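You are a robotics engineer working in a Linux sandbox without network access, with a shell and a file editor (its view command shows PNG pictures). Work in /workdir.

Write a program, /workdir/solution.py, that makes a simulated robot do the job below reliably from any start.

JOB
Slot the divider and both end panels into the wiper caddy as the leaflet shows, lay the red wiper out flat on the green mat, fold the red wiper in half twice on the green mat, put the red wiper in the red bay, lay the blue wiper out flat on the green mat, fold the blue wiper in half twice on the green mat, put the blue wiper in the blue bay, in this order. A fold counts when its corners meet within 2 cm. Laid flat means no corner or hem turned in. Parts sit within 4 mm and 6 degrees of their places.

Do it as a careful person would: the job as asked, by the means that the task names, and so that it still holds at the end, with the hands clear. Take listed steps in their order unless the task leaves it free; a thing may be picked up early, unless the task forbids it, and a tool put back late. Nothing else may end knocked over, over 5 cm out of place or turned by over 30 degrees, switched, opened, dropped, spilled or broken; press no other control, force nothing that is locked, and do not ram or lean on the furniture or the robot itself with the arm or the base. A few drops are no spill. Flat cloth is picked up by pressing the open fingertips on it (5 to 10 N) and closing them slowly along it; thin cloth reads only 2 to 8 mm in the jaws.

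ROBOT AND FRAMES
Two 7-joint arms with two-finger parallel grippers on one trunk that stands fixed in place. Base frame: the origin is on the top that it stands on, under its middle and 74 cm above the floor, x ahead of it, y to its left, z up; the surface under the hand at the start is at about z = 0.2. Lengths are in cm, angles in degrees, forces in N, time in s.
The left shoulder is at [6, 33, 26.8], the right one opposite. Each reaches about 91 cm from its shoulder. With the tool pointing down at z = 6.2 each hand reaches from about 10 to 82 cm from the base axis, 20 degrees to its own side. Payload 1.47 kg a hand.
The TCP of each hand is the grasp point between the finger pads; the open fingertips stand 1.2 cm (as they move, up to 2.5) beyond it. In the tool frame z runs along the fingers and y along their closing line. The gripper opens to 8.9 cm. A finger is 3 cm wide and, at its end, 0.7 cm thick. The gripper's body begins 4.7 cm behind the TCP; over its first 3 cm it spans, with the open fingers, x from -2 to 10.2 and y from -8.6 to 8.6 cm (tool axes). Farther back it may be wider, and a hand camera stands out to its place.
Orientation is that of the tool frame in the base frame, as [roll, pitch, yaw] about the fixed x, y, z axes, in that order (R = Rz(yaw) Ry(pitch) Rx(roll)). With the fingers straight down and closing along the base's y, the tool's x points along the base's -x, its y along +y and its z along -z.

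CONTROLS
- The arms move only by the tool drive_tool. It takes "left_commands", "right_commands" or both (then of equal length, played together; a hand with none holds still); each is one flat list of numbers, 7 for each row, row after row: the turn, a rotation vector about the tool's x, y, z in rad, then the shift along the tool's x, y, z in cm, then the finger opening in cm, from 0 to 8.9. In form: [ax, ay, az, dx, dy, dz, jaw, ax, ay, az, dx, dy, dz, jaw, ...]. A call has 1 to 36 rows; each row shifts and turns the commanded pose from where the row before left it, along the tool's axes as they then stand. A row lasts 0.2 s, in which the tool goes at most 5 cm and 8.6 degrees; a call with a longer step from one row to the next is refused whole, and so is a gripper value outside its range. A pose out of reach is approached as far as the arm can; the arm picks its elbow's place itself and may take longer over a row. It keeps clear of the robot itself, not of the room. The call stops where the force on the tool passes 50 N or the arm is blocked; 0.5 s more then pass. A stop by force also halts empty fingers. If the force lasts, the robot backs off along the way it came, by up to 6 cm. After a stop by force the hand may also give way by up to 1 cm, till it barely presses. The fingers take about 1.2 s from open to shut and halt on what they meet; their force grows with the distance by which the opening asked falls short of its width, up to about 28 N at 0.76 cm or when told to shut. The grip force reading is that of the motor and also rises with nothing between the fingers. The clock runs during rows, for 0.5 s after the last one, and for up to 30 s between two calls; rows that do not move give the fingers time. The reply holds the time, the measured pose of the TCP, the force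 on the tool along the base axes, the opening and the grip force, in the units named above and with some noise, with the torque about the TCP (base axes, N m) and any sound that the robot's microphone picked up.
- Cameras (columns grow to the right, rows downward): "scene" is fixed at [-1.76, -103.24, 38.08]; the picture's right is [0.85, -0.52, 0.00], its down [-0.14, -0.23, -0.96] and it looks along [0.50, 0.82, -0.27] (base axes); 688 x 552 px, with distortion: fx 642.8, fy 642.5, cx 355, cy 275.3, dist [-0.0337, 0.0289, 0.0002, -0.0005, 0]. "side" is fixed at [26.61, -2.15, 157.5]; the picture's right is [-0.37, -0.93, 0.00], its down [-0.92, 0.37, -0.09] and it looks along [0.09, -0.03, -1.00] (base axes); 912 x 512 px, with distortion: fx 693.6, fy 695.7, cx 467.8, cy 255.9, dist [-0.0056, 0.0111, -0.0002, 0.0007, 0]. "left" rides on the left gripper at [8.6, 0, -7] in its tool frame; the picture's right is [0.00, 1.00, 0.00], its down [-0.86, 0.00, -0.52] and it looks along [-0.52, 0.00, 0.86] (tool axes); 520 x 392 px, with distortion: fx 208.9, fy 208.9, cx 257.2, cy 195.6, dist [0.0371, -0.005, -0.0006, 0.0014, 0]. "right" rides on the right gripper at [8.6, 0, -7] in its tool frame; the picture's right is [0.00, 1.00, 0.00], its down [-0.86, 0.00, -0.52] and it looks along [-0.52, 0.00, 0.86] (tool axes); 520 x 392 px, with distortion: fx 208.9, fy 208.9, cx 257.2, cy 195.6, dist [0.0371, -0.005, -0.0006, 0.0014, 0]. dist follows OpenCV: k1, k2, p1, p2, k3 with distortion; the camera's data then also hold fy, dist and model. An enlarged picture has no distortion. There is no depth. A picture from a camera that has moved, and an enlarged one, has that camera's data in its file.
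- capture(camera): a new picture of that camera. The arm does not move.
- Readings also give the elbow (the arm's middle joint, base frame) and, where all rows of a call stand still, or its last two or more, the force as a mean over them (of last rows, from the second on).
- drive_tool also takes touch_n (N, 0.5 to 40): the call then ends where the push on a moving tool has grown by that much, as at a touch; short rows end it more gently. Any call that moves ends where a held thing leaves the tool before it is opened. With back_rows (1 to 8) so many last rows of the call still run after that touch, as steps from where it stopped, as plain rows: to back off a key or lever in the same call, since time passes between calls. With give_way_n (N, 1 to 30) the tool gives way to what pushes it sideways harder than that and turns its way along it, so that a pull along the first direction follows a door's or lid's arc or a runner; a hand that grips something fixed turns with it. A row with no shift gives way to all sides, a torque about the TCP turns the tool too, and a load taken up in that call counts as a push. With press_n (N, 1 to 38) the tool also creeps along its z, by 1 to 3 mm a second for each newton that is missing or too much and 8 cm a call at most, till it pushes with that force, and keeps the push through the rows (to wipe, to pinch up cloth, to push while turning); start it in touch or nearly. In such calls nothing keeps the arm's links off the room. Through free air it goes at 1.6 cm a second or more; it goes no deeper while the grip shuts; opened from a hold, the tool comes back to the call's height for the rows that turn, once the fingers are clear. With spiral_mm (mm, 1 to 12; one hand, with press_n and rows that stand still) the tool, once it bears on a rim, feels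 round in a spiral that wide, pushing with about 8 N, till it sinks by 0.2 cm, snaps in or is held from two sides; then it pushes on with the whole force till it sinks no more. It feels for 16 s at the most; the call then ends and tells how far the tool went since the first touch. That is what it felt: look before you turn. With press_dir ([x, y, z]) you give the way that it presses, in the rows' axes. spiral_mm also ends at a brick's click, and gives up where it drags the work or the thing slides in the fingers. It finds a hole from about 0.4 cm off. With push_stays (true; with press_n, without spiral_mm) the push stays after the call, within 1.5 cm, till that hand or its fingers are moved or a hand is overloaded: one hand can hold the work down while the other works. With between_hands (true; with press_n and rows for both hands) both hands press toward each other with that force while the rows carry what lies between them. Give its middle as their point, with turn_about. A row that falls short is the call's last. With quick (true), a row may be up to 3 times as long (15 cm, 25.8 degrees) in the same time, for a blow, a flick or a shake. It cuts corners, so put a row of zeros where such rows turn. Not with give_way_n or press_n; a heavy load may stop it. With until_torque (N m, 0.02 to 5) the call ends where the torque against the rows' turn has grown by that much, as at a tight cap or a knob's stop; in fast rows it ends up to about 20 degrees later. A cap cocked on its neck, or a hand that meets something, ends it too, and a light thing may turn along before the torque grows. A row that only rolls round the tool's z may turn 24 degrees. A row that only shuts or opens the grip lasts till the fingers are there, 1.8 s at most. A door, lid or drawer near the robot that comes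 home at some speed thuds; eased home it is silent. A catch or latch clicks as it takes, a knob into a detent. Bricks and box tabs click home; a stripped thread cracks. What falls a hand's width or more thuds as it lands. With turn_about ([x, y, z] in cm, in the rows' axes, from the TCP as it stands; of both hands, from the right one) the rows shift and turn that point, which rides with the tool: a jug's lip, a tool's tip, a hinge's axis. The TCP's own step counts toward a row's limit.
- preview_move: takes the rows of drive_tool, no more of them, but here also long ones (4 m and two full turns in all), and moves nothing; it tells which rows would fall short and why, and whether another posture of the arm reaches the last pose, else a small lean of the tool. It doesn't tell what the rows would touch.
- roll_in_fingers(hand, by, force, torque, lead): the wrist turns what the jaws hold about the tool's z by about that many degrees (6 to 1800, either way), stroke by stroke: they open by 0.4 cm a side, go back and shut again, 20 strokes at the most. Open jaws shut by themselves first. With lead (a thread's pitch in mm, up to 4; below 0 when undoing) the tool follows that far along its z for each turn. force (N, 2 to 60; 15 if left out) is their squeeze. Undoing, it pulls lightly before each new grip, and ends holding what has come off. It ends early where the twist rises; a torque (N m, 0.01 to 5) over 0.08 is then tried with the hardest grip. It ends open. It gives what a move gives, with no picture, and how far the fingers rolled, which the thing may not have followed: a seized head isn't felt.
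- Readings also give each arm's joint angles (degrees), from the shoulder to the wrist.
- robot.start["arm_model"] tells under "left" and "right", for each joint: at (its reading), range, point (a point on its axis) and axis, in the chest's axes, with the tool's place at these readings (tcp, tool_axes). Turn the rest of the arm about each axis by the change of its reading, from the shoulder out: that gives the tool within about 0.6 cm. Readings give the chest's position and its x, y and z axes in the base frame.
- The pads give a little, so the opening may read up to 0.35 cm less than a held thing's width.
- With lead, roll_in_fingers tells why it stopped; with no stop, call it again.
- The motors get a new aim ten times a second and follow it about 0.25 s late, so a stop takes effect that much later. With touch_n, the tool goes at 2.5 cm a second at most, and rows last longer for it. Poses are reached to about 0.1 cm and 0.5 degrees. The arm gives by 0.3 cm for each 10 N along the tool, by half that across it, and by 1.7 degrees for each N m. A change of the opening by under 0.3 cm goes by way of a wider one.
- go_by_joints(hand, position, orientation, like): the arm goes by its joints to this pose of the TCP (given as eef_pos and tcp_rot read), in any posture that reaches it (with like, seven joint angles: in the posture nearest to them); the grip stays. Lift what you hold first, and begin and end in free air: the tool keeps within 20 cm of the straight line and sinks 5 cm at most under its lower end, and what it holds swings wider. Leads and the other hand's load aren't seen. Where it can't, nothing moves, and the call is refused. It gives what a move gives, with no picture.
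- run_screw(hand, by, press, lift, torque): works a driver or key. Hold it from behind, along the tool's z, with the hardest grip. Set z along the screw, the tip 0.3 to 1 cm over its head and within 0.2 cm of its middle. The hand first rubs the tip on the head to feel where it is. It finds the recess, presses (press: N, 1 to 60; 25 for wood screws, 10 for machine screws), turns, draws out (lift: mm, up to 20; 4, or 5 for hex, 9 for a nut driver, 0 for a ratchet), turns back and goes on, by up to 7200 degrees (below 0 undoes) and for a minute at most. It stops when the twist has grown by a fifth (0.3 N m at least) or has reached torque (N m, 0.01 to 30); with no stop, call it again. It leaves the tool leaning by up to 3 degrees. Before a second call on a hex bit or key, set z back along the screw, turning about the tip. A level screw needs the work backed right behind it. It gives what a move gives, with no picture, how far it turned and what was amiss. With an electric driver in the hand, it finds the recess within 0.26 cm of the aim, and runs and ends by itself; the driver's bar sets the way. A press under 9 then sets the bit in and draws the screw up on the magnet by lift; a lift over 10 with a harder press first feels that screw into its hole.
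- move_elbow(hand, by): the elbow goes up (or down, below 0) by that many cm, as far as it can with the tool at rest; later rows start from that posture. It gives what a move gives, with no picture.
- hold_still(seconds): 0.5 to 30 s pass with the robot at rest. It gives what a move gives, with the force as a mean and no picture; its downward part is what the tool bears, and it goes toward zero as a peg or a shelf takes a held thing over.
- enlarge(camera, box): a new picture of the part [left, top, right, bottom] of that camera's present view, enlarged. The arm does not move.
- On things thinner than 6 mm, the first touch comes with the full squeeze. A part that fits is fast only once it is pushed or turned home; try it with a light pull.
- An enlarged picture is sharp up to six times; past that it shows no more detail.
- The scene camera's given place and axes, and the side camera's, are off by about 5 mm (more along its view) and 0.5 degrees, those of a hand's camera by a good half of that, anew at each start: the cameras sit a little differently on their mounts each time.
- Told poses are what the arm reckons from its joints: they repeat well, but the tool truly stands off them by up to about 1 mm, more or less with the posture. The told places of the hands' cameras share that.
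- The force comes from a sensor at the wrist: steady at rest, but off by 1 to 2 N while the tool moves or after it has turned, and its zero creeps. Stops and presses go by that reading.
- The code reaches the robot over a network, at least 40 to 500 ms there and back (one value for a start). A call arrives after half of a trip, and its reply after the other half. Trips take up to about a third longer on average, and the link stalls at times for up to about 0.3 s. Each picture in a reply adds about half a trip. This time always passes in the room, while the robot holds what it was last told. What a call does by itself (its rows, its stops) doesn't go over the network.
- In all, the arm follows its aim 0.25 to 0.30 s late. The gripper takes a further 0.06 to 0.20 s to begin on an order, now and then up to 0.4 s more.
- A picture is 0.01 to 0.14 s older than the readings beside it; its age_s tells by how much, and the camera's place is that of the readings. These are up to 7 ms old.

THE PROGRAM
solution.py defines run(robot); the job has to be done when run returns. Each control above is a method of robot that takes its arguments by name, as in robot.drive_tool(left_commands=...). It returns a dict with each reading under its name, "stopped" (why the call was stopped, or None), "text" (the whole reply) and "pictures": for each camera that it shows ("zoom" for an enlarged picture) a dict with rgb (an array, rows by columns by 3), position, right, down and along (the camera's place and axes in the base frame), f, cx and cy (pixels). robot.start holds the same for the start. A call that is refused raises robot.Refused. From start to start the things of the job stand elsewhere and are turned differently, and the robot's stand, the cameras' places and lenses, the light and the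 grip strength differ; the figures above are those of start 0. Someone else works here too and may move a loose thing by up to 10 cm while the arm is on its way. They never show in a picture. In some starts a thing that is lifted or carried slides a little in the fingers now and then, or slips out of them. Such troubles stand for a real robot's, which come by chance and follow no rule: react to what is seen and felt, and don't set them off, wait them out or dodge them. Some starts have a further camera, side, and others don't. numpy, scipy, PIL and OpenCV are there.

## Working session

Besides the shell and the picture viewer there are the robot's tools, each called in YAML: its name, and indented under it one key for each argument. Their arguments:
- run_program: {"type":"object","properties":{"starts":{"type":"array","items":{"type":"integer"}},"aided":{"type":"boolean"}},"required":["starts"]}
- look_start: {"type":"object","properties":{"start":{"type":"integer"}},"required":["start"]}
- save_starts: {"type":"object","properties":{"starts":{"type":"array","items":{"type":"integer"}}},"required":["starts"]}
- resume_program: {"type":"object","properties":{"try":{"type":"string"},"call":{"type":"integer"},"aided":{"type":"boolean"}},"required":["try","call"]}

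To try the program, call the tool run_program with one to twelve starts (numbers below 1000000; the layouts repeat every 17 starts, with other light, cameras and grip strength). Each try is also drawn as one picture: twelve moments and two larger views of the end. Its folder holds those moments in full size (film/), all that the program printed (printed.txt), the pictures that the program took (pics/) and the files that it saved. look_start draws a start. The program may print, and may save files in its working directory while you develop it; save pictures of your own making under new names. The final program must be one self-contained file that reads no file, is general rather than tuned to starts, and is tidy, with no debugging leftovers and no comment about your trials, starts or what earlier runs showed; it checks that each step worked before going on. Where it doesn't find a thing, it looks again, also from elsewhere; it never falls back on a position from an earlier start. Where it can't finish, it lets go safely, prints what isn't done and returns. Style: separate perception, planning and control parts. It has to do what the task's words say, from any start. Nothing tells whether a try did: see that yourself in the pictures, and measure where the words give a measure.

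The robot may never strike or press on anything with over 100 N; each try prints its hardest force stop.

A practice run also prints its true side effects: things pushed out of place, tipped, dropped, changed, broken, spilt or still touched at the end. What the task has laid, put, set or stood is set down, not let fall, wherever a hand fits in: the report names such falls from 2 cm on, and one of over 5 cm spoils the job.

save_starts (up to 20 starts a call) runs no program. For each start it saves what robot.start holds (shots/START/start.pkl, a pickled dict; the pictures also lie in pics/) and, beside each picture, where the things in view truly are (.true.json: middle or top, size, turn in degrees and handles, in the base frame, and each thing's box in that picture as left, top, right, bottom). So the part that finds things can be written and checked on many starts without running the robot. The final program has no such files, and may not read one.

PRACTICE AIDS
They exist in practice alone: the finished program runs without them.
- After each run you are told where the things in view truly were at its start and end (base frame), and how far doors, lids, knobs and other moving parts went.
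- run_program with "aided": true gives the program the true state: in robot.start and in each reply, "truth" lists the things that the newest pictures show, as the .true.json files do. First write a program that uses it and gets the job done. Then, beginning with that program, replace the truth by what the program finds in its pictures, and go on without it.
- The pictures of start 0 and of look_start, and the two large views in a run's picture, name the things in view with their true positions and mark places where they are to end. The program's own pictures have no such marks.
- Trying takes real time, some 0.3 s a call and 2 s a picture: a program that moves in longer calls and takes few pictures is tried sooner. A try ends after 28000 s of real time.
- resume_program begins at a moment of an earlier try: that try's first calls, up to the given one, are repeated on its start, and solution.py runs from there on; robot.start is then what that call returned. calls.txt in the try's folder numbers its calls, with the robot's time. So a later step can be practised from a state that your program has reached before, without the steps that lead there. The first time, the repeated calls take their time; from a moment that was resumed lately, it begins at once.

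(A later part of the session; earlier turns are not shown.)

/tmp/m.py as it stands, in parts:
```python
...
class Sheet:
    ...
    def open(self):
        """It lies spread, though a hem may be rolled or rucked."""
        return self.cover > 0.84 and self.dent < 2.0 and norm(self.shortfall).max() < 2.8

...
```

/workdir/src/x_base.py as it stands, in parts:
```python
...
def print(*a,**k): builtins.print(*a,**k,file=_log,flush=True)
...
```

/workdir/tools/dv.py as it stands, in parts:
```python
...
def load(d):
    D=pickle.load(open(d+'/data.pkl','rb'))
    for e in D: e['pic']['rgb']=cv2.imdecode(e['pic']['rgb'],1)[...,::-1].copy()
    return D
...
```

View /workdir/v/a.png

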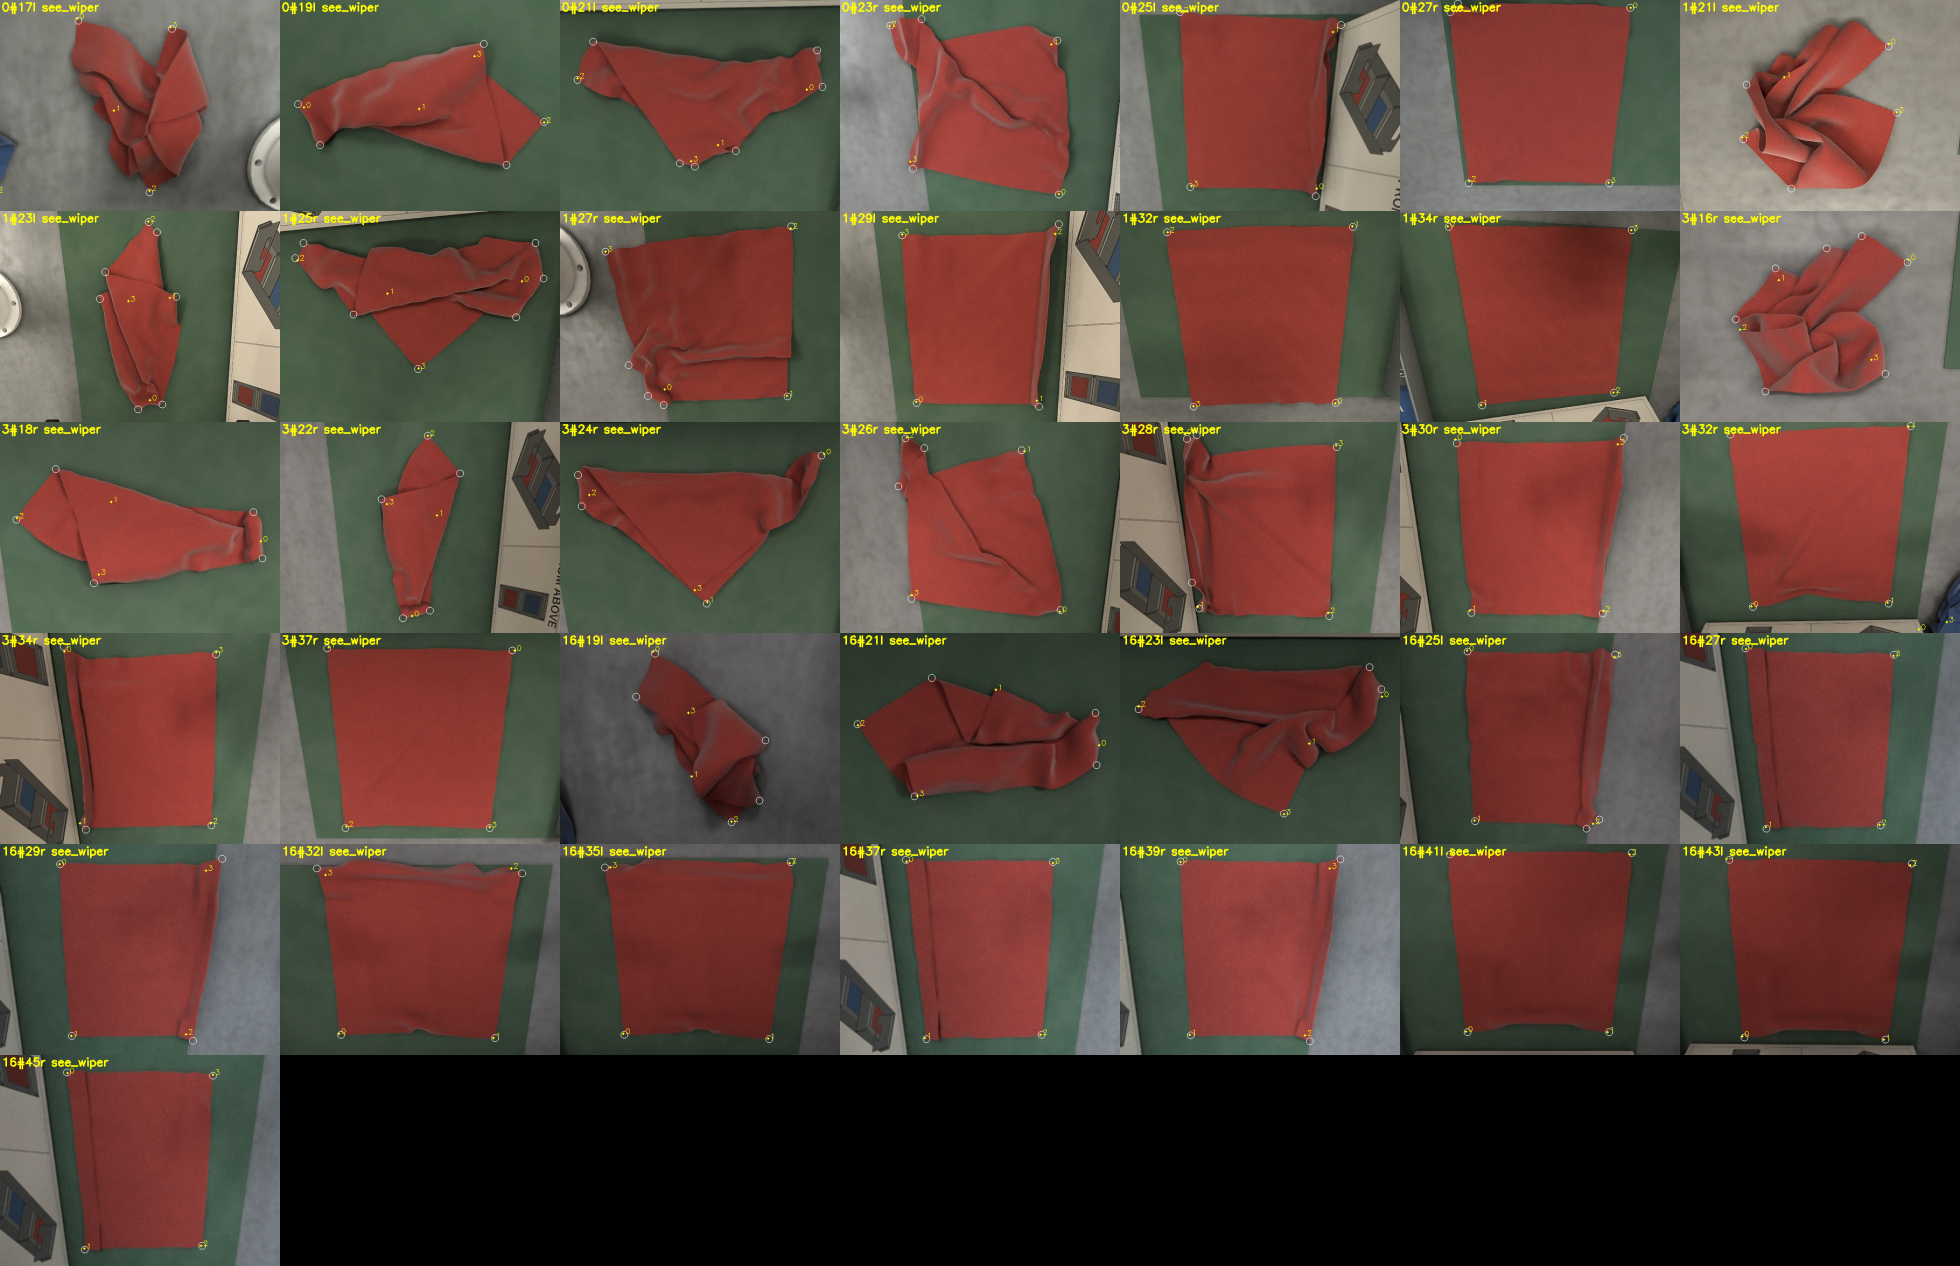

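```bash
cd /workdir; cat > /tmp/q1.py <<'E'
import pickle,glob,numpy as np
np.set_printoptions(precision=1,suppress=True,linewidth=220)
for s in (0,3,7,9,4,14):
    C=pickle.load(open(f'runs/028_start{s}/calls.pkl','rb'))
    for i,(tag,opt,r) in enumerate(C):
        st=r['stopped']
        if st and ('force' in st or 'blocked' in st) and 'other arm' not in st or (s==4 and st and 'left the tool' in st):
            h='right' if 'right' in st else 'left'
            print('==',s,tag,st[:70])
            for t,o,q in C[i-4:i+1]:
                print('  ',round(q['t'],1),o,np.array(q[h+'_eef_pos']).round(2).tolist(),np.array(q[h+'_tcp_rot']),'F',np.array(q[h+'_force']),'j',q[h+'_opening'],np.array(q[h+'_joint angles']).round(),np.array(q[h+'_elbow']).round())
E
python /tmp/q1.py
```

```text
== 0 insert stopped in row 12 (right hand): the force on the tool changed by as mu
   57.1 {} [41.5, -40.86, 12.04] [179.9   6.3  89.9] F [-0.1  0.  -1.6] j 0.19 [ 22. -13. -32. 148. -19.  43. -85.] [  5. -36.  56.]
   58.9 {'touch_n': 4.0} [41.49, -40.82, 10.45] [179.8   6.3  89.9] F [ 0.3  0.3 -1.6] j 0.19 [ 22. -11. -33. 149. -19.  40. -85.] [  6. -36.  56.]
   60.3 {'touch_n': 8.0} [41.49, -40.4, 10.47] [179.8   6.4  89.8] F [ 0.  -2.7 -0.8] j 0.19 [ 22. -11. -32. 150. -19.  40. -84.] [  6. -36.  56.]
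   62.5 {} [41.55, -40.97, 9.3] [-180.     0.2   90.1] F [-0.1  0.2 -1.2] j 0.19 [ 24.  -8. -37. 149.  -8.  38. -96.] [  7. -36.  56.]
   65.5 {'touch_n': 7.0} [41.47, -41.03, 5.11] [-179.9    0.    90.1] F [-1.1 -0.6  2.3] j 0.19 [  25.    1.  -37.  151.    1.   29. -103.] [ 11. -34.  56.]
== 0 insert stopped in row 13 (right hand): the force on the tool changed by as mu
   91.3 {} [59.35, -40.48, 14.14] [-179.7   -6.3  -90.1] F [-0.1 -0.4 -1.9] j 0.19 [-18.  18.  13. 109. -13.  53.  92.] [ 20. -36.  53.]
   93.1 {'touch_n': 4.0} [59.35, -40.44, 12.47] [-179.7   -6.2  -90.1] F [ 0.2  0.2 -2.1] j 0.19 [-18.  20.  13. 110. -14.  51.  93.] [ 20. -36.  53.]
   94.7 {'touch_n': 8.0} [59.33, -40.05, 12.51] [-179.9   -5.8  -90.1] F [ 0.  -1.9 -1.8] j 0.19 [-18.  20.  13. 110. -13.  51.  93.] [ 20. -36.  53.]
   96.8 {} [59.36, -40.8, 11.33] [-179.8    0.2  -89.9] F [-0.1 -0.9 -1.8] j 0.19 [-21.  21.  14. 110.  -6.  50.  86.] [ 21. -37.  52.]
   100.0 {'touch_n': 7.0} [59.33, -40.86, 7.05] [-179.8    0.2  -90. ] F [ 0.   0.1 -1.8] j 0.19 [-20.  25.  13. 112.  -8.  44.  87.] [ 22. -38.  51.]
== 0 insert stopped in row 13 (right hand): the force on the tool changed by as mu
   125.2 {} [23.7, -40.5, 14.11] [-179.8    6.1   90. ] F [ 0.2  0.2 -1.9] j 0.19 [ 12. -69. -30. 174. -35.  76. -79.] [-19. -41.  42.]
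   127.0 {'touch_n': 4.0} [23.71, -40.5, 12.54] [-179.8    6.1   90. ] F [ 0.1 -0.1 -2.1] j 0.19 [ 11. -68. -32. 176. -37.  72. -79.] [-18. -41.  42.]
   128.3 {'touch_n': 8.0} [23.78, -40.14, 12.6] [-179.8    6.7   90.1] F [-0.6 -4.6 -1.3] j 0.19 [ 12. -68. -31. 176. -37.  72. -78.] [-18. -41.  42.]
   130.3 {} [23.7, -40.9, 11.32] [-179.8    0.2   90.2] F [ 0.   0.1 -1.9] j 0.19 [  9. -66. -40. 176. -39.  69. -84.] [-18. -40.  43.]
   133.4 {'touch_n': 7.0} [23.7, -40.92, 6.96] [-179.8    0.3   90.3] F [ 0.  -0.1 -1.8] j 0.19 [  7. -56. -47. 179. -47.  57. -84.] [-16. -40.  46.]
== 0 spread stopped in row 9 (right hand): the force on the tool changed by as muc
   206.5 {} [35.6, -20.51, 2.98] [-175.2   -0.3  -15.6] F [ 0.4  2.3 10.2] j 0.68 [ 14.  -3.  10. 162.  13.  18.  26.] [  9. -31.  56.]
   208.2 {} [35.34, -20.62, 3.74] [-175.6    0.   -15.7] F [ 0.1  0.1 -0.1] j 0.35 [ 13.  -5.  10. 162.  12.  21.  27.] [  8. -32.  56.]
   209.2 {} [34.98, -20.6, 6.56] [179.2  -0.1 -15.1] F [ 0.4  0.3 -0.3] j 0.35 [ 12. -11.  12. 160.   3.  32.  36.] [  5. -32.  57.]
   213.4 {} [19.31, -20.11, 29.73] [177.7   8.  -11.7] F [ 0.  -0.1  0. ] j 0.35 [ 19. -55.  11. 145.  12.  98.  37.] [-14. -39.  48.]
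   215.7 {'touch_n': 2.5} [19.46, -21.92, 29.8] [178.1   8.  -11.9] F [-0.1  2.5  0. ] j 0.35 [ 18. -57.   9. 146.  10.  98.  35.] [-15. -39.  47.]
== 0 spread stopped in row 6 (right hand): the force on the tool changed by as muc
   291.8 {} [41.4, -14.45, 2.83] [ 179.8    0.2 -102.8] F [-0.7 -0.7  6.7] j 0.27 [  2.  11.  24. 144.  -9.  27. 137.] [ 16. -30.  55.]
   293.0 {} [41.18, -14.5, 3.67] [ 179.6    0.1 -102.8] F [-0.1  0.  -0.1] j 0.27 [  2.   9.  25. 144.  -7.  28. 136.] [ 15. -30.  55.]
   294.0 {} [41.02, -14.58, 6.65] [ 179.6    0.2 -102.8] F [ 0.3  0.  -0.5] j 0.27 [  1.   3.  26. 144.  -2.  33. 132.] [ 12. -31.  56.]
   298.0 {} [19.25, -10.84, 29.73] [ 172.2   -2.5 -108.4] F [ 0.   0.  -0.6] j 0.27 [ 15. -46.  26. 138.  23.  92. 141.] [-12. -35.  51.]
   299.7 {'touch_n': 2.5} [19.32, -11.89, 29.83] [ 172.1   -2.6 -108.4] F [-0.3  0.   0.1] j 0.27 [ 15. -47.  24. 139.  22.  93. 139.] [-12. -36.  50.]
== 0 fold_once stopped in row 2 (right hand): the arm was blocked; the commanded pose
   340.2 {'press_n': 7.0} [21.34, -12.46, 2.7] [-179.9   -0.2  -90.5] F [ 0.7 -3.2  7.3] j 4.21 [ 12. -18.  51. 170.  34.  25. 121.] [ -0. -30.  56.]
   341.2 {'press_n': 7.0} [21.19, -12.45, 2.64] [-178.3   -0.3  -90.5] F [-0.3 -1.6  4.4] j 4.16 [ 13. -18.  52. 171.  34.  24. 123.] [ -1. -30.  56.]
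   342.1 {'press_n': 7.0} [21.27, -12.22, 2.57] [-176.3    0.   -90.3] F [0.1 0.6 5.1] j 4.21 [ 13. -19.  54. 172.  34.  21. 125.] [ -1. -30.  56.]
   343.3 {'press_n': 7.0} [21.72, -11.38, 2.82] [-174.5    1.2  -90.7] F [-0.4 -0.2 -0.3] j 4.16 [ 13. -18.  55. 172.  34.  19. 126.] [ -1. -30.  56.]
   344.8 {'press_n': 7.0} [22.31, -10.27, 2.93] [-172.7    2.3  -91.2] F [-0.1 -0.3 -0.2] j 4.16 [ 10. -17.  58. 171.  32.  16. 129.] [ -1. -30.  56.]
== 3 insert stopped in row 13 (right hand): the force on the tool changed by as mu
   43.9 {} [41.44, -35.67, 12.09] [179.9   5.8  90.1] F [-0.1 -0.2 -1.5] j 0.2 [ 27. -14. -28. 149. -18.  44. -78.] [  5. -36.  56.]
   45.8 {'touch_n': 4.0} [41.46, -35.68, 10.41] [180.    5.8  90.1] F [-0.2 -0.1 -1.7] j 0.2 [ 27. -11. -29. 150. -17.  41. -79.] [  6. -36.  56.]
   47.2 {'touch_n': 8.0} [41.47, -35.2, 10.4] [179.9   5.9  90. ] F [ 0.1 -2.1 -0.6] j 0.2 [ 27. -11. -29. 150. -17.  41. -78.] [  6. -36.  56.]
   49.3 {} [41.43, -35.87, 9.17] [179.7  -0.1  89.9] F [ 0.  -0.1 -1.5] j 0.2 [ 28. -10. -33. 151.  -9.  37. -88.] [  7. -36.  56.]
   52.3 {'touch_n': 7.0, 'give_way_n': 2.0} [41.47, -35.81, 5.03] [179.8  -0.1  89.9] F [-0.8 -0.1  0.7] j 0.2 [ 29.  -1. -34. 153.  -1.  28. -94.] [ 11. -34.  56.]
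== 3 insert stopped in row 13 (right hand): the force on the tool changed by as mu
   79.4 {} [59.24, -35.44, 14.07] [180.   -6.  -89.9] F [-0.1  0.3 -2.2] j 0.2 [ 30.  20. -34. 110.   7.  53.  84.] [ 20. -28.  53.]
   81.2 {'touch_n': 4.0} [59.23, -35.46, 12.41] [180.   -5.9 -89.9] F [ 0.2 -0.1 -1.8] j 0.2 [ 30.  22. -33. 111.   8.  51.  84.] [ 20. -28.  52.]
   82.7 {'touch_n': 8.0} [59.26, -35.03, 12.54] [179.9  -6.2 -89.9] F [-0.6 -2.7 -1.4] j 0.2 [ 30.  22. -33. 111.   7.  51.  84.] [ 20. -28.  52.]
   84.7 {} [59.28, -35.74, 11.29] [-179.7    0.   -89.8] F [ 0.2 -1.1 -2.4] j 0.2 [ 25.  22. -31. 111.  15.  50.  77.] [ 21. -29.  52.]
   87.8 {'touch_n': 7.0, 'give_way_n': 2.0} [59.25, -35.79, 7.07] [-179.8    0.1  -89.8] F [-0.3 -0.3 -1.4] j 0.2 [ 24.  27. -29. 113.  18.  45.  74.] [ 23. -28.  51.]
== 3 insert stopped in row 12 (right hand): the force on the tool changed by as mu
   115.3 {} [23.67, -35.49, 14.14] [179.9   6.2  90.2] F [ 0.   0.4 -1.6] j 0.2 [  63. -101.  -50.  170.  -56.  112.  -37.] [ -4. -61.  25.]
   117.1 {'touch_n': 4.0} [23.72, -35.5, 12.48] [179.9   6.1  90.3] F [-0.1 -0.1 -1.7] j 0.2 [ 58. -99. -53. 173. -58. 108. -40.] [ -6. -60.  25.]
   118.6 {'touch_n': 8.0} [23.75, -34.97, 12.46] [179.9   6.1  90.3] F [ 0.4  0.  -2.3] j 0.2 [ 59. -98. -53. 173. -58. 107. -38.] [ -6. -60.  26.]
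   120.6 {} [23.68, -35.86, 11.23] [-179.9   -0.1   90.2] F [ 0.4 -0.1 -2.2] j 0.2 [ 46. -98. -59. 174. -59. 102. -49.] [-11. -57.  25.]
   123.6 {'touch_n': 7.0, 'give_way_n': 2.0} [23.78, -35.83, 7.3] [-179.9   -0.1   90.2] F [ 0.3 -0.2 -1.8] j 0.2 [ 40. -96. -71. 178. -71.  97. -52.] [-13. -56.  25.]
== 3 let_go stopped in row 2 (right hand): the force on the tool passed its limit 
   190.1 {} [31.97, -54.06, 31.99] [-179.9    0.    -0.4] F [0.2 0.4 0.5] j 8.89 [ 53. -70. -48. 123. -48. 109.  12.] [ -7. -56.  40.]
   194.1 {} [30.11, 2.46, 31.25] [180.  -12.    0.1] F [0.5 0.5 0.2] j 8.89 [ 83. -16. -20. 120. -17.  70.  69.] [  7. -36.  56.]
   194.9 {} [30.13, 2.42, 31.26] [180.  -12.    0.1] F [0.4 0.5 0.4] j 8.89 [ 83. -16. -20. 120. -17.  70.  69.] [  7. -36.  56.]
   198.8 {} [32.88, 2.72, 8.24] [-178.    -1.8   50.5] F [ -1.4 -23.9   0.1] j 4.45 [ 84.  10. -31. 134.  12.  36.  -7.] [ 10. -24.  55.]
   200.0 {} [32.95, 3.46, 8.99] [-178.    -4.8   51.5] F [0.  0.4 0. ] j 4.45 [ 84.   8. -31. 136.  11.  33.  -7.] [ 10. -25.  55.]
== 3 spread stopped in row 5 (left hand): the force on the tool changed by as much
   236.1 {} [39.19, 12.98, 2.74] [180.    0.    3.2] F [-2.6  1.7  9.5] j 0.31 [ 16.   9.  15. 146.  -5.  26.  38.] [15. 29. 55.]
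   237.3 {} [39.0, 13.04, 3.56] [-179.9    0.2    3.2] F [-1.5  1.2  1.3] j 0.27 [ 16.   7.  15. 146.  -4.  27.  37.] [14. 29. 55.]
   238.4 {} [38.75, 13.01, 6.69] [-179.9    0.2    3.2] F [-1.6  1.2  1.7] j 0.27 [ 16.   1.  16. 146.  -0.  33.  35.] [11. 30. 56.]
   242.4 {} [20.58, 12.15, 29.66] [-178.3    7.8   10.5] F [-1.6  0.7  1. ] j 0.27 [ 24. -43.  18. 139.  17.  90.  46.] [-10.  38.  52.]
   244.1 {'touch_n': 2.5} [20.66, 12.97, 29.82] [-178.3    8.    10.5] F [ 0.2 -2.5  0. ] j 0.31 [ 24. -44.  17. 139.  16.  90.  45.] [-10.  38.  51.]
== 3 spread stopped in row 3 (right hand): the force on the tool changed by as muc
   280.2 {} [33.32, -4.17, 2.89] [178.3   0.   51.2] F [ 0.5 -1.8  8.5] j 0.7 [ 68.  10. -20. 144.   4.  26.  -7.] [ 11. -24.  55.]
   281.5 {} [33.09, -4.27, 3.74] [178.5   0.3  51.3] F [ 0.3  0.3 -0.4] j 0.62 [ 68.   8. -20. 144.   3.  28.  -6.] [ 11. -25.  55.]
   282.5 {} [33.07, -4.33, 6.6] [180.    0.2  51.7] F [ 0.1  0.3 -0.5] j 0.62 [ 68.   3. -21. 144.   2.  33.  -7.] [ 10. -28.  56.]
   286.6 {} [51.85, -9.32, 29.46] [-179.7    0.    88.6] F [ 0.  -0.3 -0.4] j 0.62 [ 58.   9. -34.  97.   5.  76. -65.] [ 13. -27.  55.]
   287.9 {'touch_n': 2.5} [51.74, -9.5, 29.52] [-179.8    0.    88.7] F [-0.2  1.6 -0.1] j 0.66 [ 58.   8. -34.  97.   5.  76. -65.] [ 13. -27.  55.]
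== 3 spread stopped in row 3 (left hand): the force on the tool changed by as much
   325.1 {} [36.67, 10.4, 2.76] [179.8   0.1 109.8] F [-0.9 -0.6  9.4] j 0.35 [  5.   9.  30. 148. -10.  25. 154.] [15. 30. 55.]
   326.4 {} [36.44, 10.56, 3.52] [-180.    -0.1  109.9] F [ 0.4 -0.6 -0.2] j 0.35 [  4.   7.  31. 148.  -8.  27. 152.] [14. 30. 55.]
   327.4 {} [36.2, 10.66, 6.56] [-179.7    0.1  109.7] F [ 0.3 -0.1 -0.4] j 0.35 [  4.  -0.  33. 148.   1.  32. 146.] [10. 30. 56.]
   331.5 {} [20.67, 10.37, 29.73] [-171.9    0.    91.4] F [-0.3 -0.7  0.2] j 0.35 [ 16. -42.  25. 137.  21.  90. 124.] [-10.  35.  52.]
   332.8 {'touch_n': 2.5} [20.69, 10.64, 29.72] [-171.8    0.    91.4] F [ 0.1 -1.  -0.2] j 0.35 [ 16. -43.  24. 137.  21.  90. 124.] [-10.  35.  52.]
== 3 spread stopped in row 4 (right hand): the force on the tool changed by as muc
   363.3 {} [32.55, -10.19, 2.82] [-179.9    0.   -87.4] F [-1.5  0.5  4.1] j 0.27 [ 47.   3.  -6. 154.   1.  23. 128.] [ 11. -29.  56.]
   364.6 {} [32.52, -10.34, 3.78] [-179.8    0.   -87.5] F [0.1 0.4 0. ] j 0.27 [ 47.   0.  -6. 154.  -0.  25. 128.] [ 10. -29.  56.]
   365.6 {} [32.5, -10.36, 6.77] [179.8  -0.1 -88. ] F [ 0.5  0.4 -0.1] j 0.27 [ 47.  -5.  -6. 153.  -1.  32. 129.] [  8. -32.  56.]
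   369.5 {} [51.94, -11.27, 29.79] [179.8  -0.4 -89.5] F [ 0.4  0.8 -0.1] j 0.27 [ 38.   6. -13.  98.   1.  76. 114.] [ 13. -29.  55.]
   370.9 {'touch_n': 2.5} [51.89, -11.67, 29.75] [179.9  -0.3 -89.3] F [0.  0.9 0.2] j 0.27 [ 38.   6. -14.  99.   1.  76. 113.] [ 13. -29.  55.]
== 3 spread stopped in row 4 (right hand): the force on the tool changed by as muc
   431.5 {} [47.84, -11.46, 2.83] [-179.5    0.4  -88.7] F [-1.4  0.   9.4] j 0.43 [ 39.  20. -12. 129.   8.  31. 110.] [ 18. -24.  53.]
   433.3 {} [47.66, -11.55, 3.53] [-179.8    0.3  -88.7] F [-0.3  0.1  0. ] j 0.23 [ 39.  19. -12. 129.   8.  32. 110.] [ 18. -25.  53.]
   434.3 {} [47.49, -11.6, 6.51] [179.9  -0.3 -88.7] F [-0.3  0.2  0. ] j 0.23 [ 40.  15. -13. 128.   5.  37. 112.] [ 16. -26.  54.]
   438.6 {} [20.82, -11.64, 29.78] [172.   -0.7 -90.4] F [-0.4  0.  -0.3] j 0.23 [ 49. -39.   0. 138.   6.  86. 139.] [ -3. -44.  53.]
   440.0 {'touch_n': 2.5} [20.87, -12.03, 29.79] [171.9  -0.6 -90.5] F [-0.1  1.4  0.2] j 0.23 [ 49. -40.   0. 139.   6.  87. 139.] [ -4. -44.  53.]
== 3 fold_once stopped in row 2 (right hand): the force on the tool passed its limit 
   482.1 {} [22.9, -12.12, 8.71] [179.5  -0.3 -90. ] F [ 0.1 -0.3  0.1] j 4.21 [ 35. -27.  19. 167.  14.  40. 131.] [ -2. -36.  55.]
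   483.5 {} [22.89, -12.15, 2.77] [179.6  -0.2 -89.9] F [ 0.3 -0.5  1.8] j 4.21 [ 32. -11.  22. 169.  12.  22. 133.] [  4. -32.  57.]
   484.8 {'press_n': 7.0} [23.01, -12.11, 2.7] [-179.9   -0.2  -90.1] F [ 0.8 -2.8  6.7] j 4.25 [ 32. -11.  23. 169.  11.  22. 133.] [  4. -32.  57.]
   486.7 {'press_n': 7.0} [22.93, -12.05, 2.8] [180.   0. -90.] F [0.4 1.6 3.7] j 0.0 [ 32. -11.  22. 169.  12.  22. 133.] [  4. -32.  57.]
   487.9 {} [22.93, -12.13, 2.8] [179.8  -0.2 -90. ] F [ 0.1 -0.2  1.4] j 0.0 [ 32. -12.  22. 169.  12.  22. 133.] [  4. -32.  56.]
== 7 insert stopped in row 11 (right hand): the force on the tool changed by as mu
   70.2 {} [36.49, -57.28, 12.99] [180.  -41.9  89.8] F [-0.3  0.2 -1.5] j 0.2 [ -20.   22.  -37.  113.   33.   90. -161.] [ 19. -41.  52.]
   72.1 {'touch_n': 4.0} [36.48, -57.26, 11.41] [180.  -41.9  89.8] F [ 0.2 -0.2 -1.1] j 0.2 [ -20.   24.  -36.  113.   34.   88. -162.] [ 20. -41.  52.]
   73.6 {'touch_n': 8.0} [36.5, -56.8, 11.44] [-180.   -41.8   89.8] F [-0.1 -2.9 -0.6] j 0.2 [ -20.   23.  -36.  114.   34.   87. -162.] [ 20. -41.  52.]
   75.7 {} [36.58, -57.43, 9.48] [-179.8  -48.    89.8] F [-0.2  0.4 -1.6] j 0.2 [ -25.   31.  -34.  108.   37.   93. -166.] [ 22. -44.  50.]
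   78.4 {'touch_n': 7.0, 'give_way_n': 2.0} [36.53, -57.43, 5.95] [-179.8  -47.9   89.8] F [-0.6  0.8  1.5] j 0.2 [ -26.   35.  -32.  109.   39.   90. -168.] [ 23. -44.  48.]
== 7 insert stopped in row 3 (right hand): the force on the tool changed by as muc
   73.6 {'touch_n': 8.0} [36.5, -56.8, 11.44] [-180.   -41.8   89.8] F [-0.1 -2.9 -0.6] j 0.2 [ -20.   23.  -36.  114.   34.   87. -162.] [ 20. -41.  52.]
   75.7 {} [36.58, -57.43, 9.48] [-179.8  -48.    89.8] F [-0.2  0.4 -1.6] j 0.2 [ -25.   31.  -34.  108.   37.   93. -166.] [ 22. -44.  50.]
   78.4 {'touch_n': 7.0, 'give_way_n': 2.0} [36.53, -57.43, 5.95] [-179.8  -47.9   89.8] F [-0.6  0.8  1.5] j 0.2 [ -26.   35.  -32.  109.   39.   90. -168.] [ 23. -44.  48.]
   79.3 {} [36.51, -57.42, 6.02] [-179.8  -47.9   89.8] F [ 0.2 -0.1 -1. ] j 0.2 [ -26.   35.  -32.  109.   39.   90. -168.] [ 23. -44.  48.]
   80.4 {'touch_n': 7.0, 'give_way_n': 2.0} [36.49, -57.4, 5.89] [-179.7  -47.9   89.7] F [-0.6  0.6  0.1] j 0.2 [ -26.   35.  -32.  109.   39.   90. -168.] [ 23. -44.  48.]
== 7 insert stopped in row 3 (right hand): the force on the tool changed by as muc
   78.4 {'touch_n': 7.0, 'give_way_n': 2.0} [36.53, -57.43, 5.95] [-179.8  -47.9   89.8] F [-0.6  0.8  1.5] j 0.2 [ -26.   35.  -32.  109.   39.   90. -168.] [ 23. -44.  48.]
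   79.3 {} [36.51, -57.42, 6.02] [-179.8  -47.9   89.8] F [ 0.2 -0.1 -1. ] j 0.2 [ -26.   35.  -32.  109.   39.   90. -168.] [ 23. -44.  48.]
   80.4 {'touch_n': 7.0, 'give_way_n': 2.0} [36.49, -57.4, 5.89] [-179.7  -47.9   89.7] F [-0.6  0.6  0.1] j 0.2 [ -26.   35.  -32.  109.   39.   90. -168.] [ 23. -44.  48.]
   81.3 {} [36.47, -57.4, 5.97] [-179.7  -48.    89.7] F [ 0.2  0.1 -1.6] j 0.2 [ -26.   35.  -32.  109.   39.   90. -168.] [ 23. -44.  48.]
< truncated lines 114-227 >
...[  1. -56.  45.]
   549.6 {'touch_n': 2.5} [16.47, -22.6, 29.89] [168.2  -4.4 -91.3] F [-0.1  1.4 -0.2] j 0.19 [ 72. -62. -19. 146.  -8. 104. 155.] [  1. -56.  45.]
== 9 spread stopped in row 1 (right hand): the force on the tool passed its limit 
   569.6 {} [32.45, -4.83, 31.26] [179.9 -12.1 -89.8] F [-0.1 -0.6 -0.2] j 8.88 [ 93. -13. -37. 112. -14.  88. 149.] [  9. -35.  56.]
   575.0 {} [25.58, -24.18, 8.84] [179.8   0.  -90.5] F [ 0.  -0.1 -0.2] j 4.16 [ 64. -57. -52. 174. -48.  62. 149.] [ -0. -55.  45.]
   576.6 {} [25.6, -24.22, 2.89] [179.9   0.  -90.6] F [0. 0. 0.] j 4.16 [ 69. -39. -66. 175. -61.  41. 153.] [  5. -51.  51.]
   578.0 {'press_n': 9.5} [25.65, -24.21, 2.7] [179.7  -0.1 -90.5] F [-3.3 -2.7 13.9] j 4.32 [ 70. -38. -67. 175. -61.  40. 153.] [  5. -50.  51.]
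   584.3 {'press_n': 9.5} [25.57, -24.13, 2.86] [179.7   0.  -90.6] F [0.3 0.9 1.9] j 0.29 [ 70. -39. -66. 175. -60.  41. 153.] [  5. -50.  51.]
== 9 spread stopped in row 3 (left hand): the force on the tool changed by as much
   626.9 {} [44.66, -22.33, 2.88] [-179.9    0.2  160.7] F [1.  2.4 8.1] j 1.04 [  49.   55.   10.   69.  -10.   57. -140.] [23. 12. 40.]
   628.4 {} [44.29, -22.3, 3.36] [-179.7    0.   160.7] F [ 0.7 -1.3 -2.7] j 0.99 [  49.   54.   10.   69.   -9.   57. -139.] [23. 12. 40.]
   629.6 {} [44.13, -22.31, 6.22] [179.8  -0.5 160.7] F [ 0.7 -1.4 -3.3] j 0.99 [  49.   52.   11.   68.   -9.   62. -139.] [22. 13. 41.]
   635.5 {} [16.41, -2.94, 29.46] [ 172.6   -3.3 -114.5] F [-0.3 -0.8 -0.3] j 0.35 [ 56. -18.  11. 124.  11.  78. -51.] [ 3. 36. 56.]
   636.9 {'touch_n': 2.5} [16.37, -2.7, 29.5] [ 172.8   -3.6 -114.5] F [ 0.1 -1.1 -0.2] j 0.35 [ 56. -19.  11. 124.  11.  78. -51.] [ 3. 36. 56.]
== 9 spread stopped in row 14 (right hand): the force on the tool changed by as mu
   672.2 {} [24.86, -19.06, 2.81] [179.9   0.2 -90.5] F [-0.6  0.5 12.7] j 0.29 [ 48. -19. -17. 176. -14.  23. 135.] [  4. -38.  56.]
   674.1 {} [24.84, -19.13, 3.92] [179.9   0.2 -90.5] F [0.5 0.2 0.8] j 0.29 [ 48. -23. -16. 176. -14.  27. 135.] [  3. -39.  56.]
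   675.4 {} [24.89, -19.09, 6.82] [-179.9   -0.1  -90.4] F [0.3 0.4 0.8] j 0.29 [ 47. -32. -14. 175. -13.  37. 136.] [ -0. -42.  54.]
   680.4 {} [47.4, -20.43, 29.81] [-180.     0.1  -80.9] F [0.2 0.1 0.8] j 0.29 [ 50. -11. -30. 115.  -5.  74. 102.] [  7. -35.  56.]
   683.9 {'touch_n': 2.5} [47.41, -23.78, 29.79] [-180.     0.2  -80.9] F [ 0.1  0.5 -0.2] j 0.29 [ 47. -13. -32. 117.  -7.  74.  99.] [  7. -36.  56.]
== 9 spread stopped in row 8 (left hand): the force on the tool changed by as much
   751.8 {} [33.57, -3.52, 2.82] [180.   -0.4 -60.9] F [1.  1.4 9.5] j 0.24 [ 70.  19. -17. 132.  11.  30. -16.] [12. 20. 53.]
   753.2 {} [33.27, -3.34, 3.55] [180.   -0.4 -60.9] F [-0.1  0.5  0.3] j 0.24 [ 71.  17. -17. 132.  10.  31. -15.] [12. 21. 53.]
   754.5 {} [34.47, -2.4, 6.56] [-179.9    0.3  -60.8] F [-0.4  0.6  0.5] j 0.24 [ 70.  13. -19. 131.   7.  37. -14.] [11. 23. 54.]
   758.8 {} [16.33, -0.94, 29.76] [172.9   3.9 -64.4] F [-0.2 -0.1  0.1] j 0.24 [ 79. -22.  -9. 126.   4.  78.   6.] [ 6. 39. 56.]
   761.1 {'touch_n': 2.5} [16.37, 0.83, 29.75] [172.7   3.8 -64.4] F [-0.4 -1.4  0.3] j 0.24 [ 78. -25.  -9. 129.   4.  79.   5.] [ 5. 41. 55.]
== 4 insert stopped in row 13 (right hand): the force on the tool changed by as mu
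   68.7 {} [36.44, -35.38, 12.64] [179.9  -5.9  90.3] F [ 0.   0.1 -1.8] j 0.19 [  -7.  -23.   -1.  158.    8.   46. -103.] [ -1. -32.  56.]
   70.5 {'touch_n': 4.0} [36.45, -35.38, 11.01] [179.9  -6.   90.3] F [ 0.2  0.1 -1.3] j 0.19 [  -6.  -20.   -1.  159.    8.   43. -104.] [  1. -32.  56.]
   71.9 {'touch_n': 8.0} [36.45, -34.96, 11.04] [179.9  -5.8  90.3] F [-0.2 -2.9 -1.1] j 0.19 [  -6.  -21.   -1.  159.    8.   43. -103.] [  1. -32.  56.]
   74.0 {} [36.44, -35.56, 9.31] [-180.   -11.7   90.2] F [-0.1  0.2 -1.3] j 0.19 [  -5.  -16.   -6.  159.   15.   41. -112.] [  3. -33.  56.]
   77.2 {'touch_n': 7.0} [36.47, -35.56, 5.07] [179.9 -12.1  90.1] F [-0.1  0.7 -0.3] j 0.19 [  -2.   -8.   -8.  160.   21.   32. -118.] [  7. -34.  56.]
== 4 insert stopped in row 12 (right hand): the force on the tool changed by as mu
   103.0 {} [54.16, -30.63, 14.04] [180.   -6.3 -90. ] F [-0.1  0.5 -2. ] j 0.19 [-12.   9.  17. 121. -12.  51. 103.] [ 16. -33.  55.]
   104.8 {'touch_n': 4.0} [54.21, -30.67, 12.43] [180.   -6.3 -90. ] F [ 0.4 -0.2 -2. ] j 0.19 [-11.  11.  17. 122. -13.  49. 104.] [ 17. -34.  55.]
   106.2 {'touch_n': 8.0} [54.2, -30.18, 12.45] [-179.9   -6.6  -90.1] F [ 0.2 -2.4 -1.8] j 0.19 [-11.  11.  17. 122. -13.  49. 105.] [ 17. -33.  55.]
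   108.4 {} [54.21, -30.91, 11.2] [-180.    -0.3  -90. ] F [ 0.5  0.3 -2.2] j 0.19 [-14.  12.  17. 124.  -5.  45.  96.] [ 17. -34.  54.]
   111.4 {'touch_n': 7.0} [54.22, -31.0, 7.32] [-180.    -0.3  -90. ] F [-0.3  0.1 -0.3] j 0.19 [-13.  16.  16. 125.  -8.  40.  98.] [ 19. -35.  54.]
== 4 insert stopped in row 12 (right hand): the force on the tool changed by as mu
   141.0 {} [18.55, -26.15, 13.65] [-179.7   17.7   90.1] F [-0.5 -0.2 -2.2] j 0.19 [ 23. -65.  27. 174.  10.  79. -60.] [-18. -40.  43.]
   142.8 {'touch_n': 4.0} [18.57, -26.1, 12.17] [-180.    17.6   89.8] F [ 1.3 -0.1 -1.1] j 0.19 [ 24. -64.  29. 176.  12.  76. -59.] [-17. -40.  44.]
   144.2 {'touch_n': 8.0} [18.57, -25.7, 12.14] [179.9  18.5  89.7] F [ 1.5 -4.9 -0.5] j 0.19 [ 24. -62.  30. 175.  12.  75. -58.] [-17. -40.  45.]
   146.2 {} [18.6, -26.44, 11.44] [179.8  12.   89.9] F [ 1.5  0.4 -1.9] j 0.19 [ 24. -70.  23. 180.  12.  75. -62.] [-18. -42.  41.]
   149.7 {'touch_n': 7.0} [18.6, -26.45, 7.24] [179.8  11.8  89.9] F [-0.2 -0.1 -2. ] j 0.19 [ 78. -77. -53. 181. -56.  88. -11.] [  4. -61.  36.]
== 4 let_go stopped in row 20 (left hand): the force on the tool changed by as muc
   221.1 {} [31.05, 14.8, 6.3] [178.2  -0.4 -28.8] F [ 7.2 26.8 -0.2] j 0.29 [ 30. -12.   6. 162.   6.  30.   2.] [ 5. 33. 56.]
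   222.0 {} [31.25, 14.15, 7.7] [178.3  -1.9 -31.3] F [ 6.3 23.6  6.2] j 0.29 [ 30. -14.   6. 161.   6.  31.   0.] [ 4. 34. 56.]
   223.3 {} [31.22, 13.81, 12.6] [177.3  -2.4 -30.3] F [ 0.8 -0.1  1.2] j 0.29 [ 31. -23.   6. 158.   7.  42.   0.] [-0. 36. 56.]
   224.7 {} [29.42, 5.26, 12.46] [177.4  -2.2 -30.5] F [ 1.3 -0.3  0.2] j 0.29 [ 35. -14.  15. 150.   8.  40.  12.] [ 4. 33. 56.]
   229.5 {'touch_n': 6.0} [29.41, 5.32, 3.74] [177.4  -2.2 -30.6] F [-0.2 -0.5  2. ] j 0.29 [ 34.   2.  16. 154.   3.  22.  16.] [10. 28. 56.]
== 4 spread stopped in row 6 (left hand): the force on the tool changed by as much
   294.1 {} [32.71, 14.08, 2.97] [179.6   0.1  95. ] F [0.5 1.1 9.6] j 0.48 [-11.  -2.  47. 158.   3.  22. 128.] [ 9. 30. 56.]
   295.3 {} [32.39, 14.19, 3.78] [-180.     0.    94.9] F [-0.7  0.   0.2] j 0.45 [-10.  -5.  47. 159.   8.  25. 124.] [ 8. 29. 56.]
   296.3 {} [32.3, 14.28, 6.64] [-179.5   -0.3   94.8] F [-0.3  0.2  0.1] j 0.45 [ -6. -13.  44. 158.  16.  33. 118.] [ 4. 29. 56.]
   300.3 {} [46.7, 10.06, 29.51] [-179.4    0.    90.7] F [-0.7  0.  -0.2] j 0.38 [ -8.  -2.  37. 108.   2.  74. 119.] [ 9. 30. 56.]
   302.1 {'touch_n': 2.5} [46.64, 11.32, 29.52] [-179.5    0.1   90.7] F [-0.1 -0.7  0. ] j 0.38 [ -9.  -4.  36. 109.   3.  74. 117.] [ 9. 30. 56.]
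== 4 spread stopped in row 4 (right hand): the force on the tool changed by as muc
   343.2 {} [22.45, -7.77, 2.99] [-179.8   -0.1   51. ] F [-0.2  1.5  5.4] j 0.32 [102.  -8. -49. 163. -15.  23.  17.] [ 10. -33.  56.]
   344.4 {} [22.41, -7.96, 3.96] [-179.9    0.    51.1] F [-0.4  1.4  0.1] j 0.29 [100. -11. -48. 163. -19.  26.  19.] [ 10. -35.  56.]
   345.4 {} [22.4, -8.27, 6.76] [179.6   0.   51.1] F [-0.8  2.1  0.2] j 0.29 [ 95. -19. -43. 162. -24.  34.  23.] [ 10. -39.  56.]
   350.0 {} [15.71, -9.5, 29.81] [-175.4    6.6   37.2] F [-0.7  0.4  0.1] j 0.26 [ 90. -45. -20. 140.  -7.  86.  40.] [  8. -50.  51.]
   351.3 {'touch_n': 2.5} [15.74, -9.95, 29.84] [-175.3    6.5   37.3] F [ 0.1  2.  -0.3] j 0.29 [ 90. -46. -20. 141.  -7.  86.  40.] [  8. -51.  51.]
== 4 spread stopped in row 11 (right hand): the force on the tool changed by as mu
   399.3 {} [30.54, -10.35, 2.84] [179.7  -1.3 -41.2] F [-0.2 -1.7 11.7] j 0.29 [ 64.   0. -21. 157.  -3.  23.  87.] [ 10. -29.  56.]
   400.6 {} [30.39, -10.56, 3.67] [179.3  -1.4 -41.2] F [-0.1  0.5 -0.1] j 0.29 [ 64.  -2. -21. 157.  -5.  26.  88.] [  9. -30.  56.]
   401.6 {} [30.13, -10.48, 6.64] [179.8  -0.2 -42.3] F [ 0.3  0.5 -0.4] j 0.29 [ 63.  -9. -20. 157.  -6.  32.  90.] [  8. -33.  56.]
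   405.9 {} [15.73, -11.39, 29.79] [177.5   7.5 -18.3] F [ 0.4  0.4 -0.3] j 0.29 [ 69. -46.  -7. 142.   2.  87.  82.] [  0. -50.  51.]
   408.8 {'touch_n': 2.5} [15.76, -13.88, 29.89] [177.6   7.6 -18.4] F [0.  2.4 0.1] j 0.29 [ 68. -51.  -8. 144.   1.  90.  81.] [ -1. -51.  49.]
== 4 spread stopped in row 6 (right hand): the force on the tool changed by as muc
   441.1 {} [40.57, -12.2, 2.87] [179.5  -0.1 127.2] F [4.4 2.1 8.8] j 0.32 [ 135.  -38. -108.  139.  -57.   44.  -56.] [ 23. -43.  49.]
   442.4 {} [40.16, -12.53, 3.47] [-179.7   -0.1  127.2] F [ 0.4  0.2 -1.1] j 0.29 [ 133.  -37. -105.  140.  -55.   45.  -57.] [ 22. -43.  49.]
   443.4 {} [39.87, -12.77, 6.47] [-179.3    0.1  127.3] F [ 0.6  0.2 -0.9] j 0.29 [127. -35. -96. 140. -50.  49. -60.] [ 21. -44.  50.]
   447.4 {} [46.64, -7.84, 29.37] [-179.1    0.4  104.9] F [ 0.   0.3 -0.4] j 0.29 [130. -21. -86. 104. -21.  79. -57.] [ 17. -38.  54.]
   449.2 {'touch_n': 2.5} [46.67, -9.05, 29.33] [-179.2    0.4  104.8] F [ 0.1  1.7 -0.1] j 0.29 [125. -22. -83. 106. -22.  79. -57.] [ 16. -38.  54.]
== 4 spread stopped in row 4 (right hand): the force on the tool changed by as muc
   486.0 {} [34.19, -7.9, 2.86] [-179.6    0.3  -76.7] F [-0.5  0.   9.4] j 0.26 [ 66.   7. -23. 149.   7.  24. 113.] [ 11. -26.  55.]
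   487.2 {} [34.04, -8.06, 3.66] [-179.8    0.2  -76.7] F [-0.3  0.   0.4] j 0.26 [ 66.   5. -24. 149.   5.  26. 115.] [ 11. -27.  56.]
   488.2 {} [33.76, -8.2, 6.63] [179.9  -0.2 -77.2] F [-0.2 -0.1  0.2] j 0.26 [ 66.  -1. -24. 148.  -1.  32. 120.] [ 10. -30.  56.]
   492.4 {} [15.76, -10.27, 29.81] [171.8   1.6 -76.5] F [-0.2 -0.1  0.2] j 0.26 [ 69. -43.  -6. 141.   3.  86. 140.] [  1. -48.  52.]
   493.9 {'touch_n': 2.5} [15.73, -10.89, 29.84] [171.8   1.7 -76.6] F [-0.2  1.5 -0.1] j 0.26 [ 68. -44.  -6. 141.   3.  87. 140.] [  0. -49.  51.]
== 4 spread stopped in row 4 (left hand): the force on the tool changed by as much
   527.0 {} [26.06, 10.38, 2.88] [180.   -0.2  94.4] F [0.  0.1 2.6] j 0.26 [ 22.  -6.  28. 163.   6.  22. 138.] [ 7. 30. 56.]
   528.2 {} [26.01, 10.46, 3.87] [179.9  -0.1  94.4] F [ 0.2  0.3 -0.4] j 0.26 [ 23.  -8.  27. 163.   9.  25. 137.] [ 5. 31. 56.]
   529.2 {} [26.09, 10.38, 6.84] [-180.    -0.1   94.4] F [0.3 0.2 0.1] j 0.26 [ 25. -15.  26. 162.  12.  33. 134.] [ 2. 32. 56.]
   533.1 {} [46.92, 12.1, 29.83] [-179.7    0.2   91.8] F [0.1 0.1 0. ] j 0.26 [ 14.  -4.  12. 110.   1.  74. 118.] [ 9. 31. 56.]
   534.5 {'touch_n': 2.5} [46.86, 12.63, 29.81] [-179.7    0.3   91.7] F [ 0.1 -1.6 -0.4] j 0.26 [ 14.  -4.  12. 110.   1.  74. 117.] [ 8. 31. 56.]
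== 4 spread stopped in row 4 (left hand): the force on the tool changed by as much
   569.4 {} [36.54, 13.02, 2.82] [179.6  -0.1  92.9] F [0.4 0.  6. ] j 0.38 [ 10.   5.  22. 151.  -6.  24. 130.] [13. 30. 56.]
   571.1 {} [36.3, 13.11, 3.74] [179.8  -0.2  92.6] F [ 0.1 -0.1  0. ] j 0.26 [ 10.   3.  23. 151.  -3.  26. 128.] [12. 30. 56.]
   572.1 {} [36.04, 13.15, 6.7] [-179.7   -0.3   92. ] F [-0.1  0.  -0.3] j 0.26 [ 10.  -3.  24. 151.   2.  33. 124.] [ 9. 30. 56.]
   576.2 {} [15.83, 12.59, 29.98] [-171.7   -0.7   92.2] F [ 0.   0.1 -0.6] j 0.26 [ 23. -52.  21. 141.  21.  95. 129.] [-13.  39.  49.]
   577.5 {'touch_n': 2.5} [15.8, 13.09, 30.0] [-171.7   -0.7   92.2] F [ 0.  -1.2  0. ] j 0.26 [ 23. -52.  21. 142.  21.  96. 128.] [-13.  39.  49.]
== 4 fold_once stopped in row 9 (left hand): the held thing left the tool; the comman
   621.0 {'press_n': 9.5} [17.37, 12.55, 2.58] [177.8  -0.2  87.9] F [0.7 2.8 8. ] j 4.29 [ 32. -22.  42. 176.  32.  23. 130.] [-2. 34. 56.]
   622.0 {'press_n': 9.5} [17.52, 11.61, 2.73] [176.3   1.   88.2] F [-0.1 -0.2  0.3] j 4.16 [ 33. -21.  43. 176.  32.  21. 132.] [-2. 34. 56.]
   623.0 {'press_n': 9.5} [17.9, 10.74, 2.66] [174.8   1.8  88.9] F [-4.1  3.   6. ] j 4.29 [ 31. -19.  45. 175.  30.  18. 135.] [-1. 33. 56.]
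   624.0 {'press_n': 9.5} [17.67, 10.86, 2.55] [175.5   1.6  87.8] F [ 1.7 -1.9 12. ] j 4.29 [ 31. -19.  45. 175.  31.  18. 133.] [-1. 33. 56.]
   651.8 {'press_n': 9.5} [17.03, 10.9, 2.83] [176.2   1.4  88.4] F [ 0.8 -0.9  2.1] j 0.96 [ 33. -20.  45. 175.  33.  21. 134.] [-2. 34. 56.]
== 14 insert stopped in row 12 (right hand): the force on the tool changed by as mu
   59.8 {} [41.79, -45.86, 12.15] [179.9   6.2  89.7] F [ 0.   0.  -1.3] j 0.2 [ 23. -11. -40. 146. -20.  43. -92.] [  6. -37.  56.]
   61.6 {'touch_n': 4.0} [41.7, -45.8, 10.47] [179.9   6.2  89.7] F [ 0.3  0.3 -1.6] j 0.2 [ 23.  -8. -41. 147. -18.  39. -93.] [  7. -36.  56.]
   63.1 {'touch_n': 8.0} [41.74, -45.44, 10.55] [179.9   6.4  89.7] F [-0.9 -5.4  0.3] j 0.2 [ 23.  -9. -40. 147. -19.  39. -92.] [  7. -36.  56.]
   65.1 {} [41.74, -45.98, 9.33] [-179.8   -0.1   89.7] F [-0.1  0.  -1.2] j 0.2 [  25.   -5.  -45.  146.   -6.   38. -105.] [  9. -36.  56.]
   68.2 {'touch_n': 7.0} [41.75, -45.99, 5.16] [-179.9    0.    89.6] F [-0.9 -0.2  0.4] j 0.2 [  25.    4.  -44.  147.    6.   30. -114.] [ 13. -34.  56.]
== 14 insert stopped in row 12 (right hand): the force on the tool changed by as mu
   95.7 {} [59.67, -45.74, 14.05] [179.9  -6.  -90.3] F [-0.6 -0.3 -2.3] j 0.2 [  9.  21. -22. 106.   2.  52.  77.] [ 21. -33.  52.]
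   97.6 {'touch_n': 4.0} [59.63, -45.71, 12.4] [179.8  -6.  -90.2] F [-0.5  0.  -1.9] j 0.2 [  8.  23. -22. 108.   3.  50.  76.] [ 22. -33.  52.]
   99.0 {'touch_n': 8.0} [59.65, -45.25, 12.46] [179.8  -6.1 -90.2] F [-0.9 -2.3 -0.7] j 0.2 [  9.  22. -22. 108.   3.  50.  77.] [ 22. -32.  52.]
   101.1 {} [59.61, -45.95, 11.24] [-180.    -0.2  -90.2] F [-1.9  0.6 -2. ] j 0.2 [  4.  24. -20. 107.  10.  51.  70.] [ 23. -34.  51.]
   104.2 {'touch_n': 7.0} [59.58, -46.14, 7.08] [-180.    -0.1  -90.4] F [-3.1 -0.3 -0.5] j 0.2 [  3.  28. -19. 108.  12.  46.  68.] [ 24. -34.  50.]
== 14 insert stopped in row 29 (right hand): the force on the tool passed its limit
   119.0 {} [20.54, -16.13, 13.69] [-179.9    0.    27.2] F [-0.5 -0.4 -0.4] j 3.04 [ 62. -49. -14. 170. -12.  59.  32.] [ -2. -50.  50.]
   122.5 {'touch_n': 8.0} [20.52, -16.12, 6.72] [-180.    0.   27.] F [-0.1  0.  -0.1] j 3.04 [ 60. -35. -16. 177. -15.  38.  32.] [  1. -45.  54.]
   124.1 {} [20.49, -16.1, 6.7] [-180.     0.    27.1] F [-0.7  0.6  0. ] j 0.2 [ 60. -35. -16. 177. -15.  38.  32.] [  1. -45.  54.]
   125.2 {} [20.49, -16.1, 6.7] [-180.     0.    27.1] F [-0.6  0.7 -0.1] j 0.2 [ 60. -35. -16. 177. -15.  38.  32.] [  1. -45.  54.]
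   131.8 {} [24.16, -45.68, 16.41] [-179.3   -5.4  -90. ] F [-0.8  0.9  1.3] j 0.2 [ -5. -61. -25. 169. -29.  69.  82.] [-17. -33.  45.]
```

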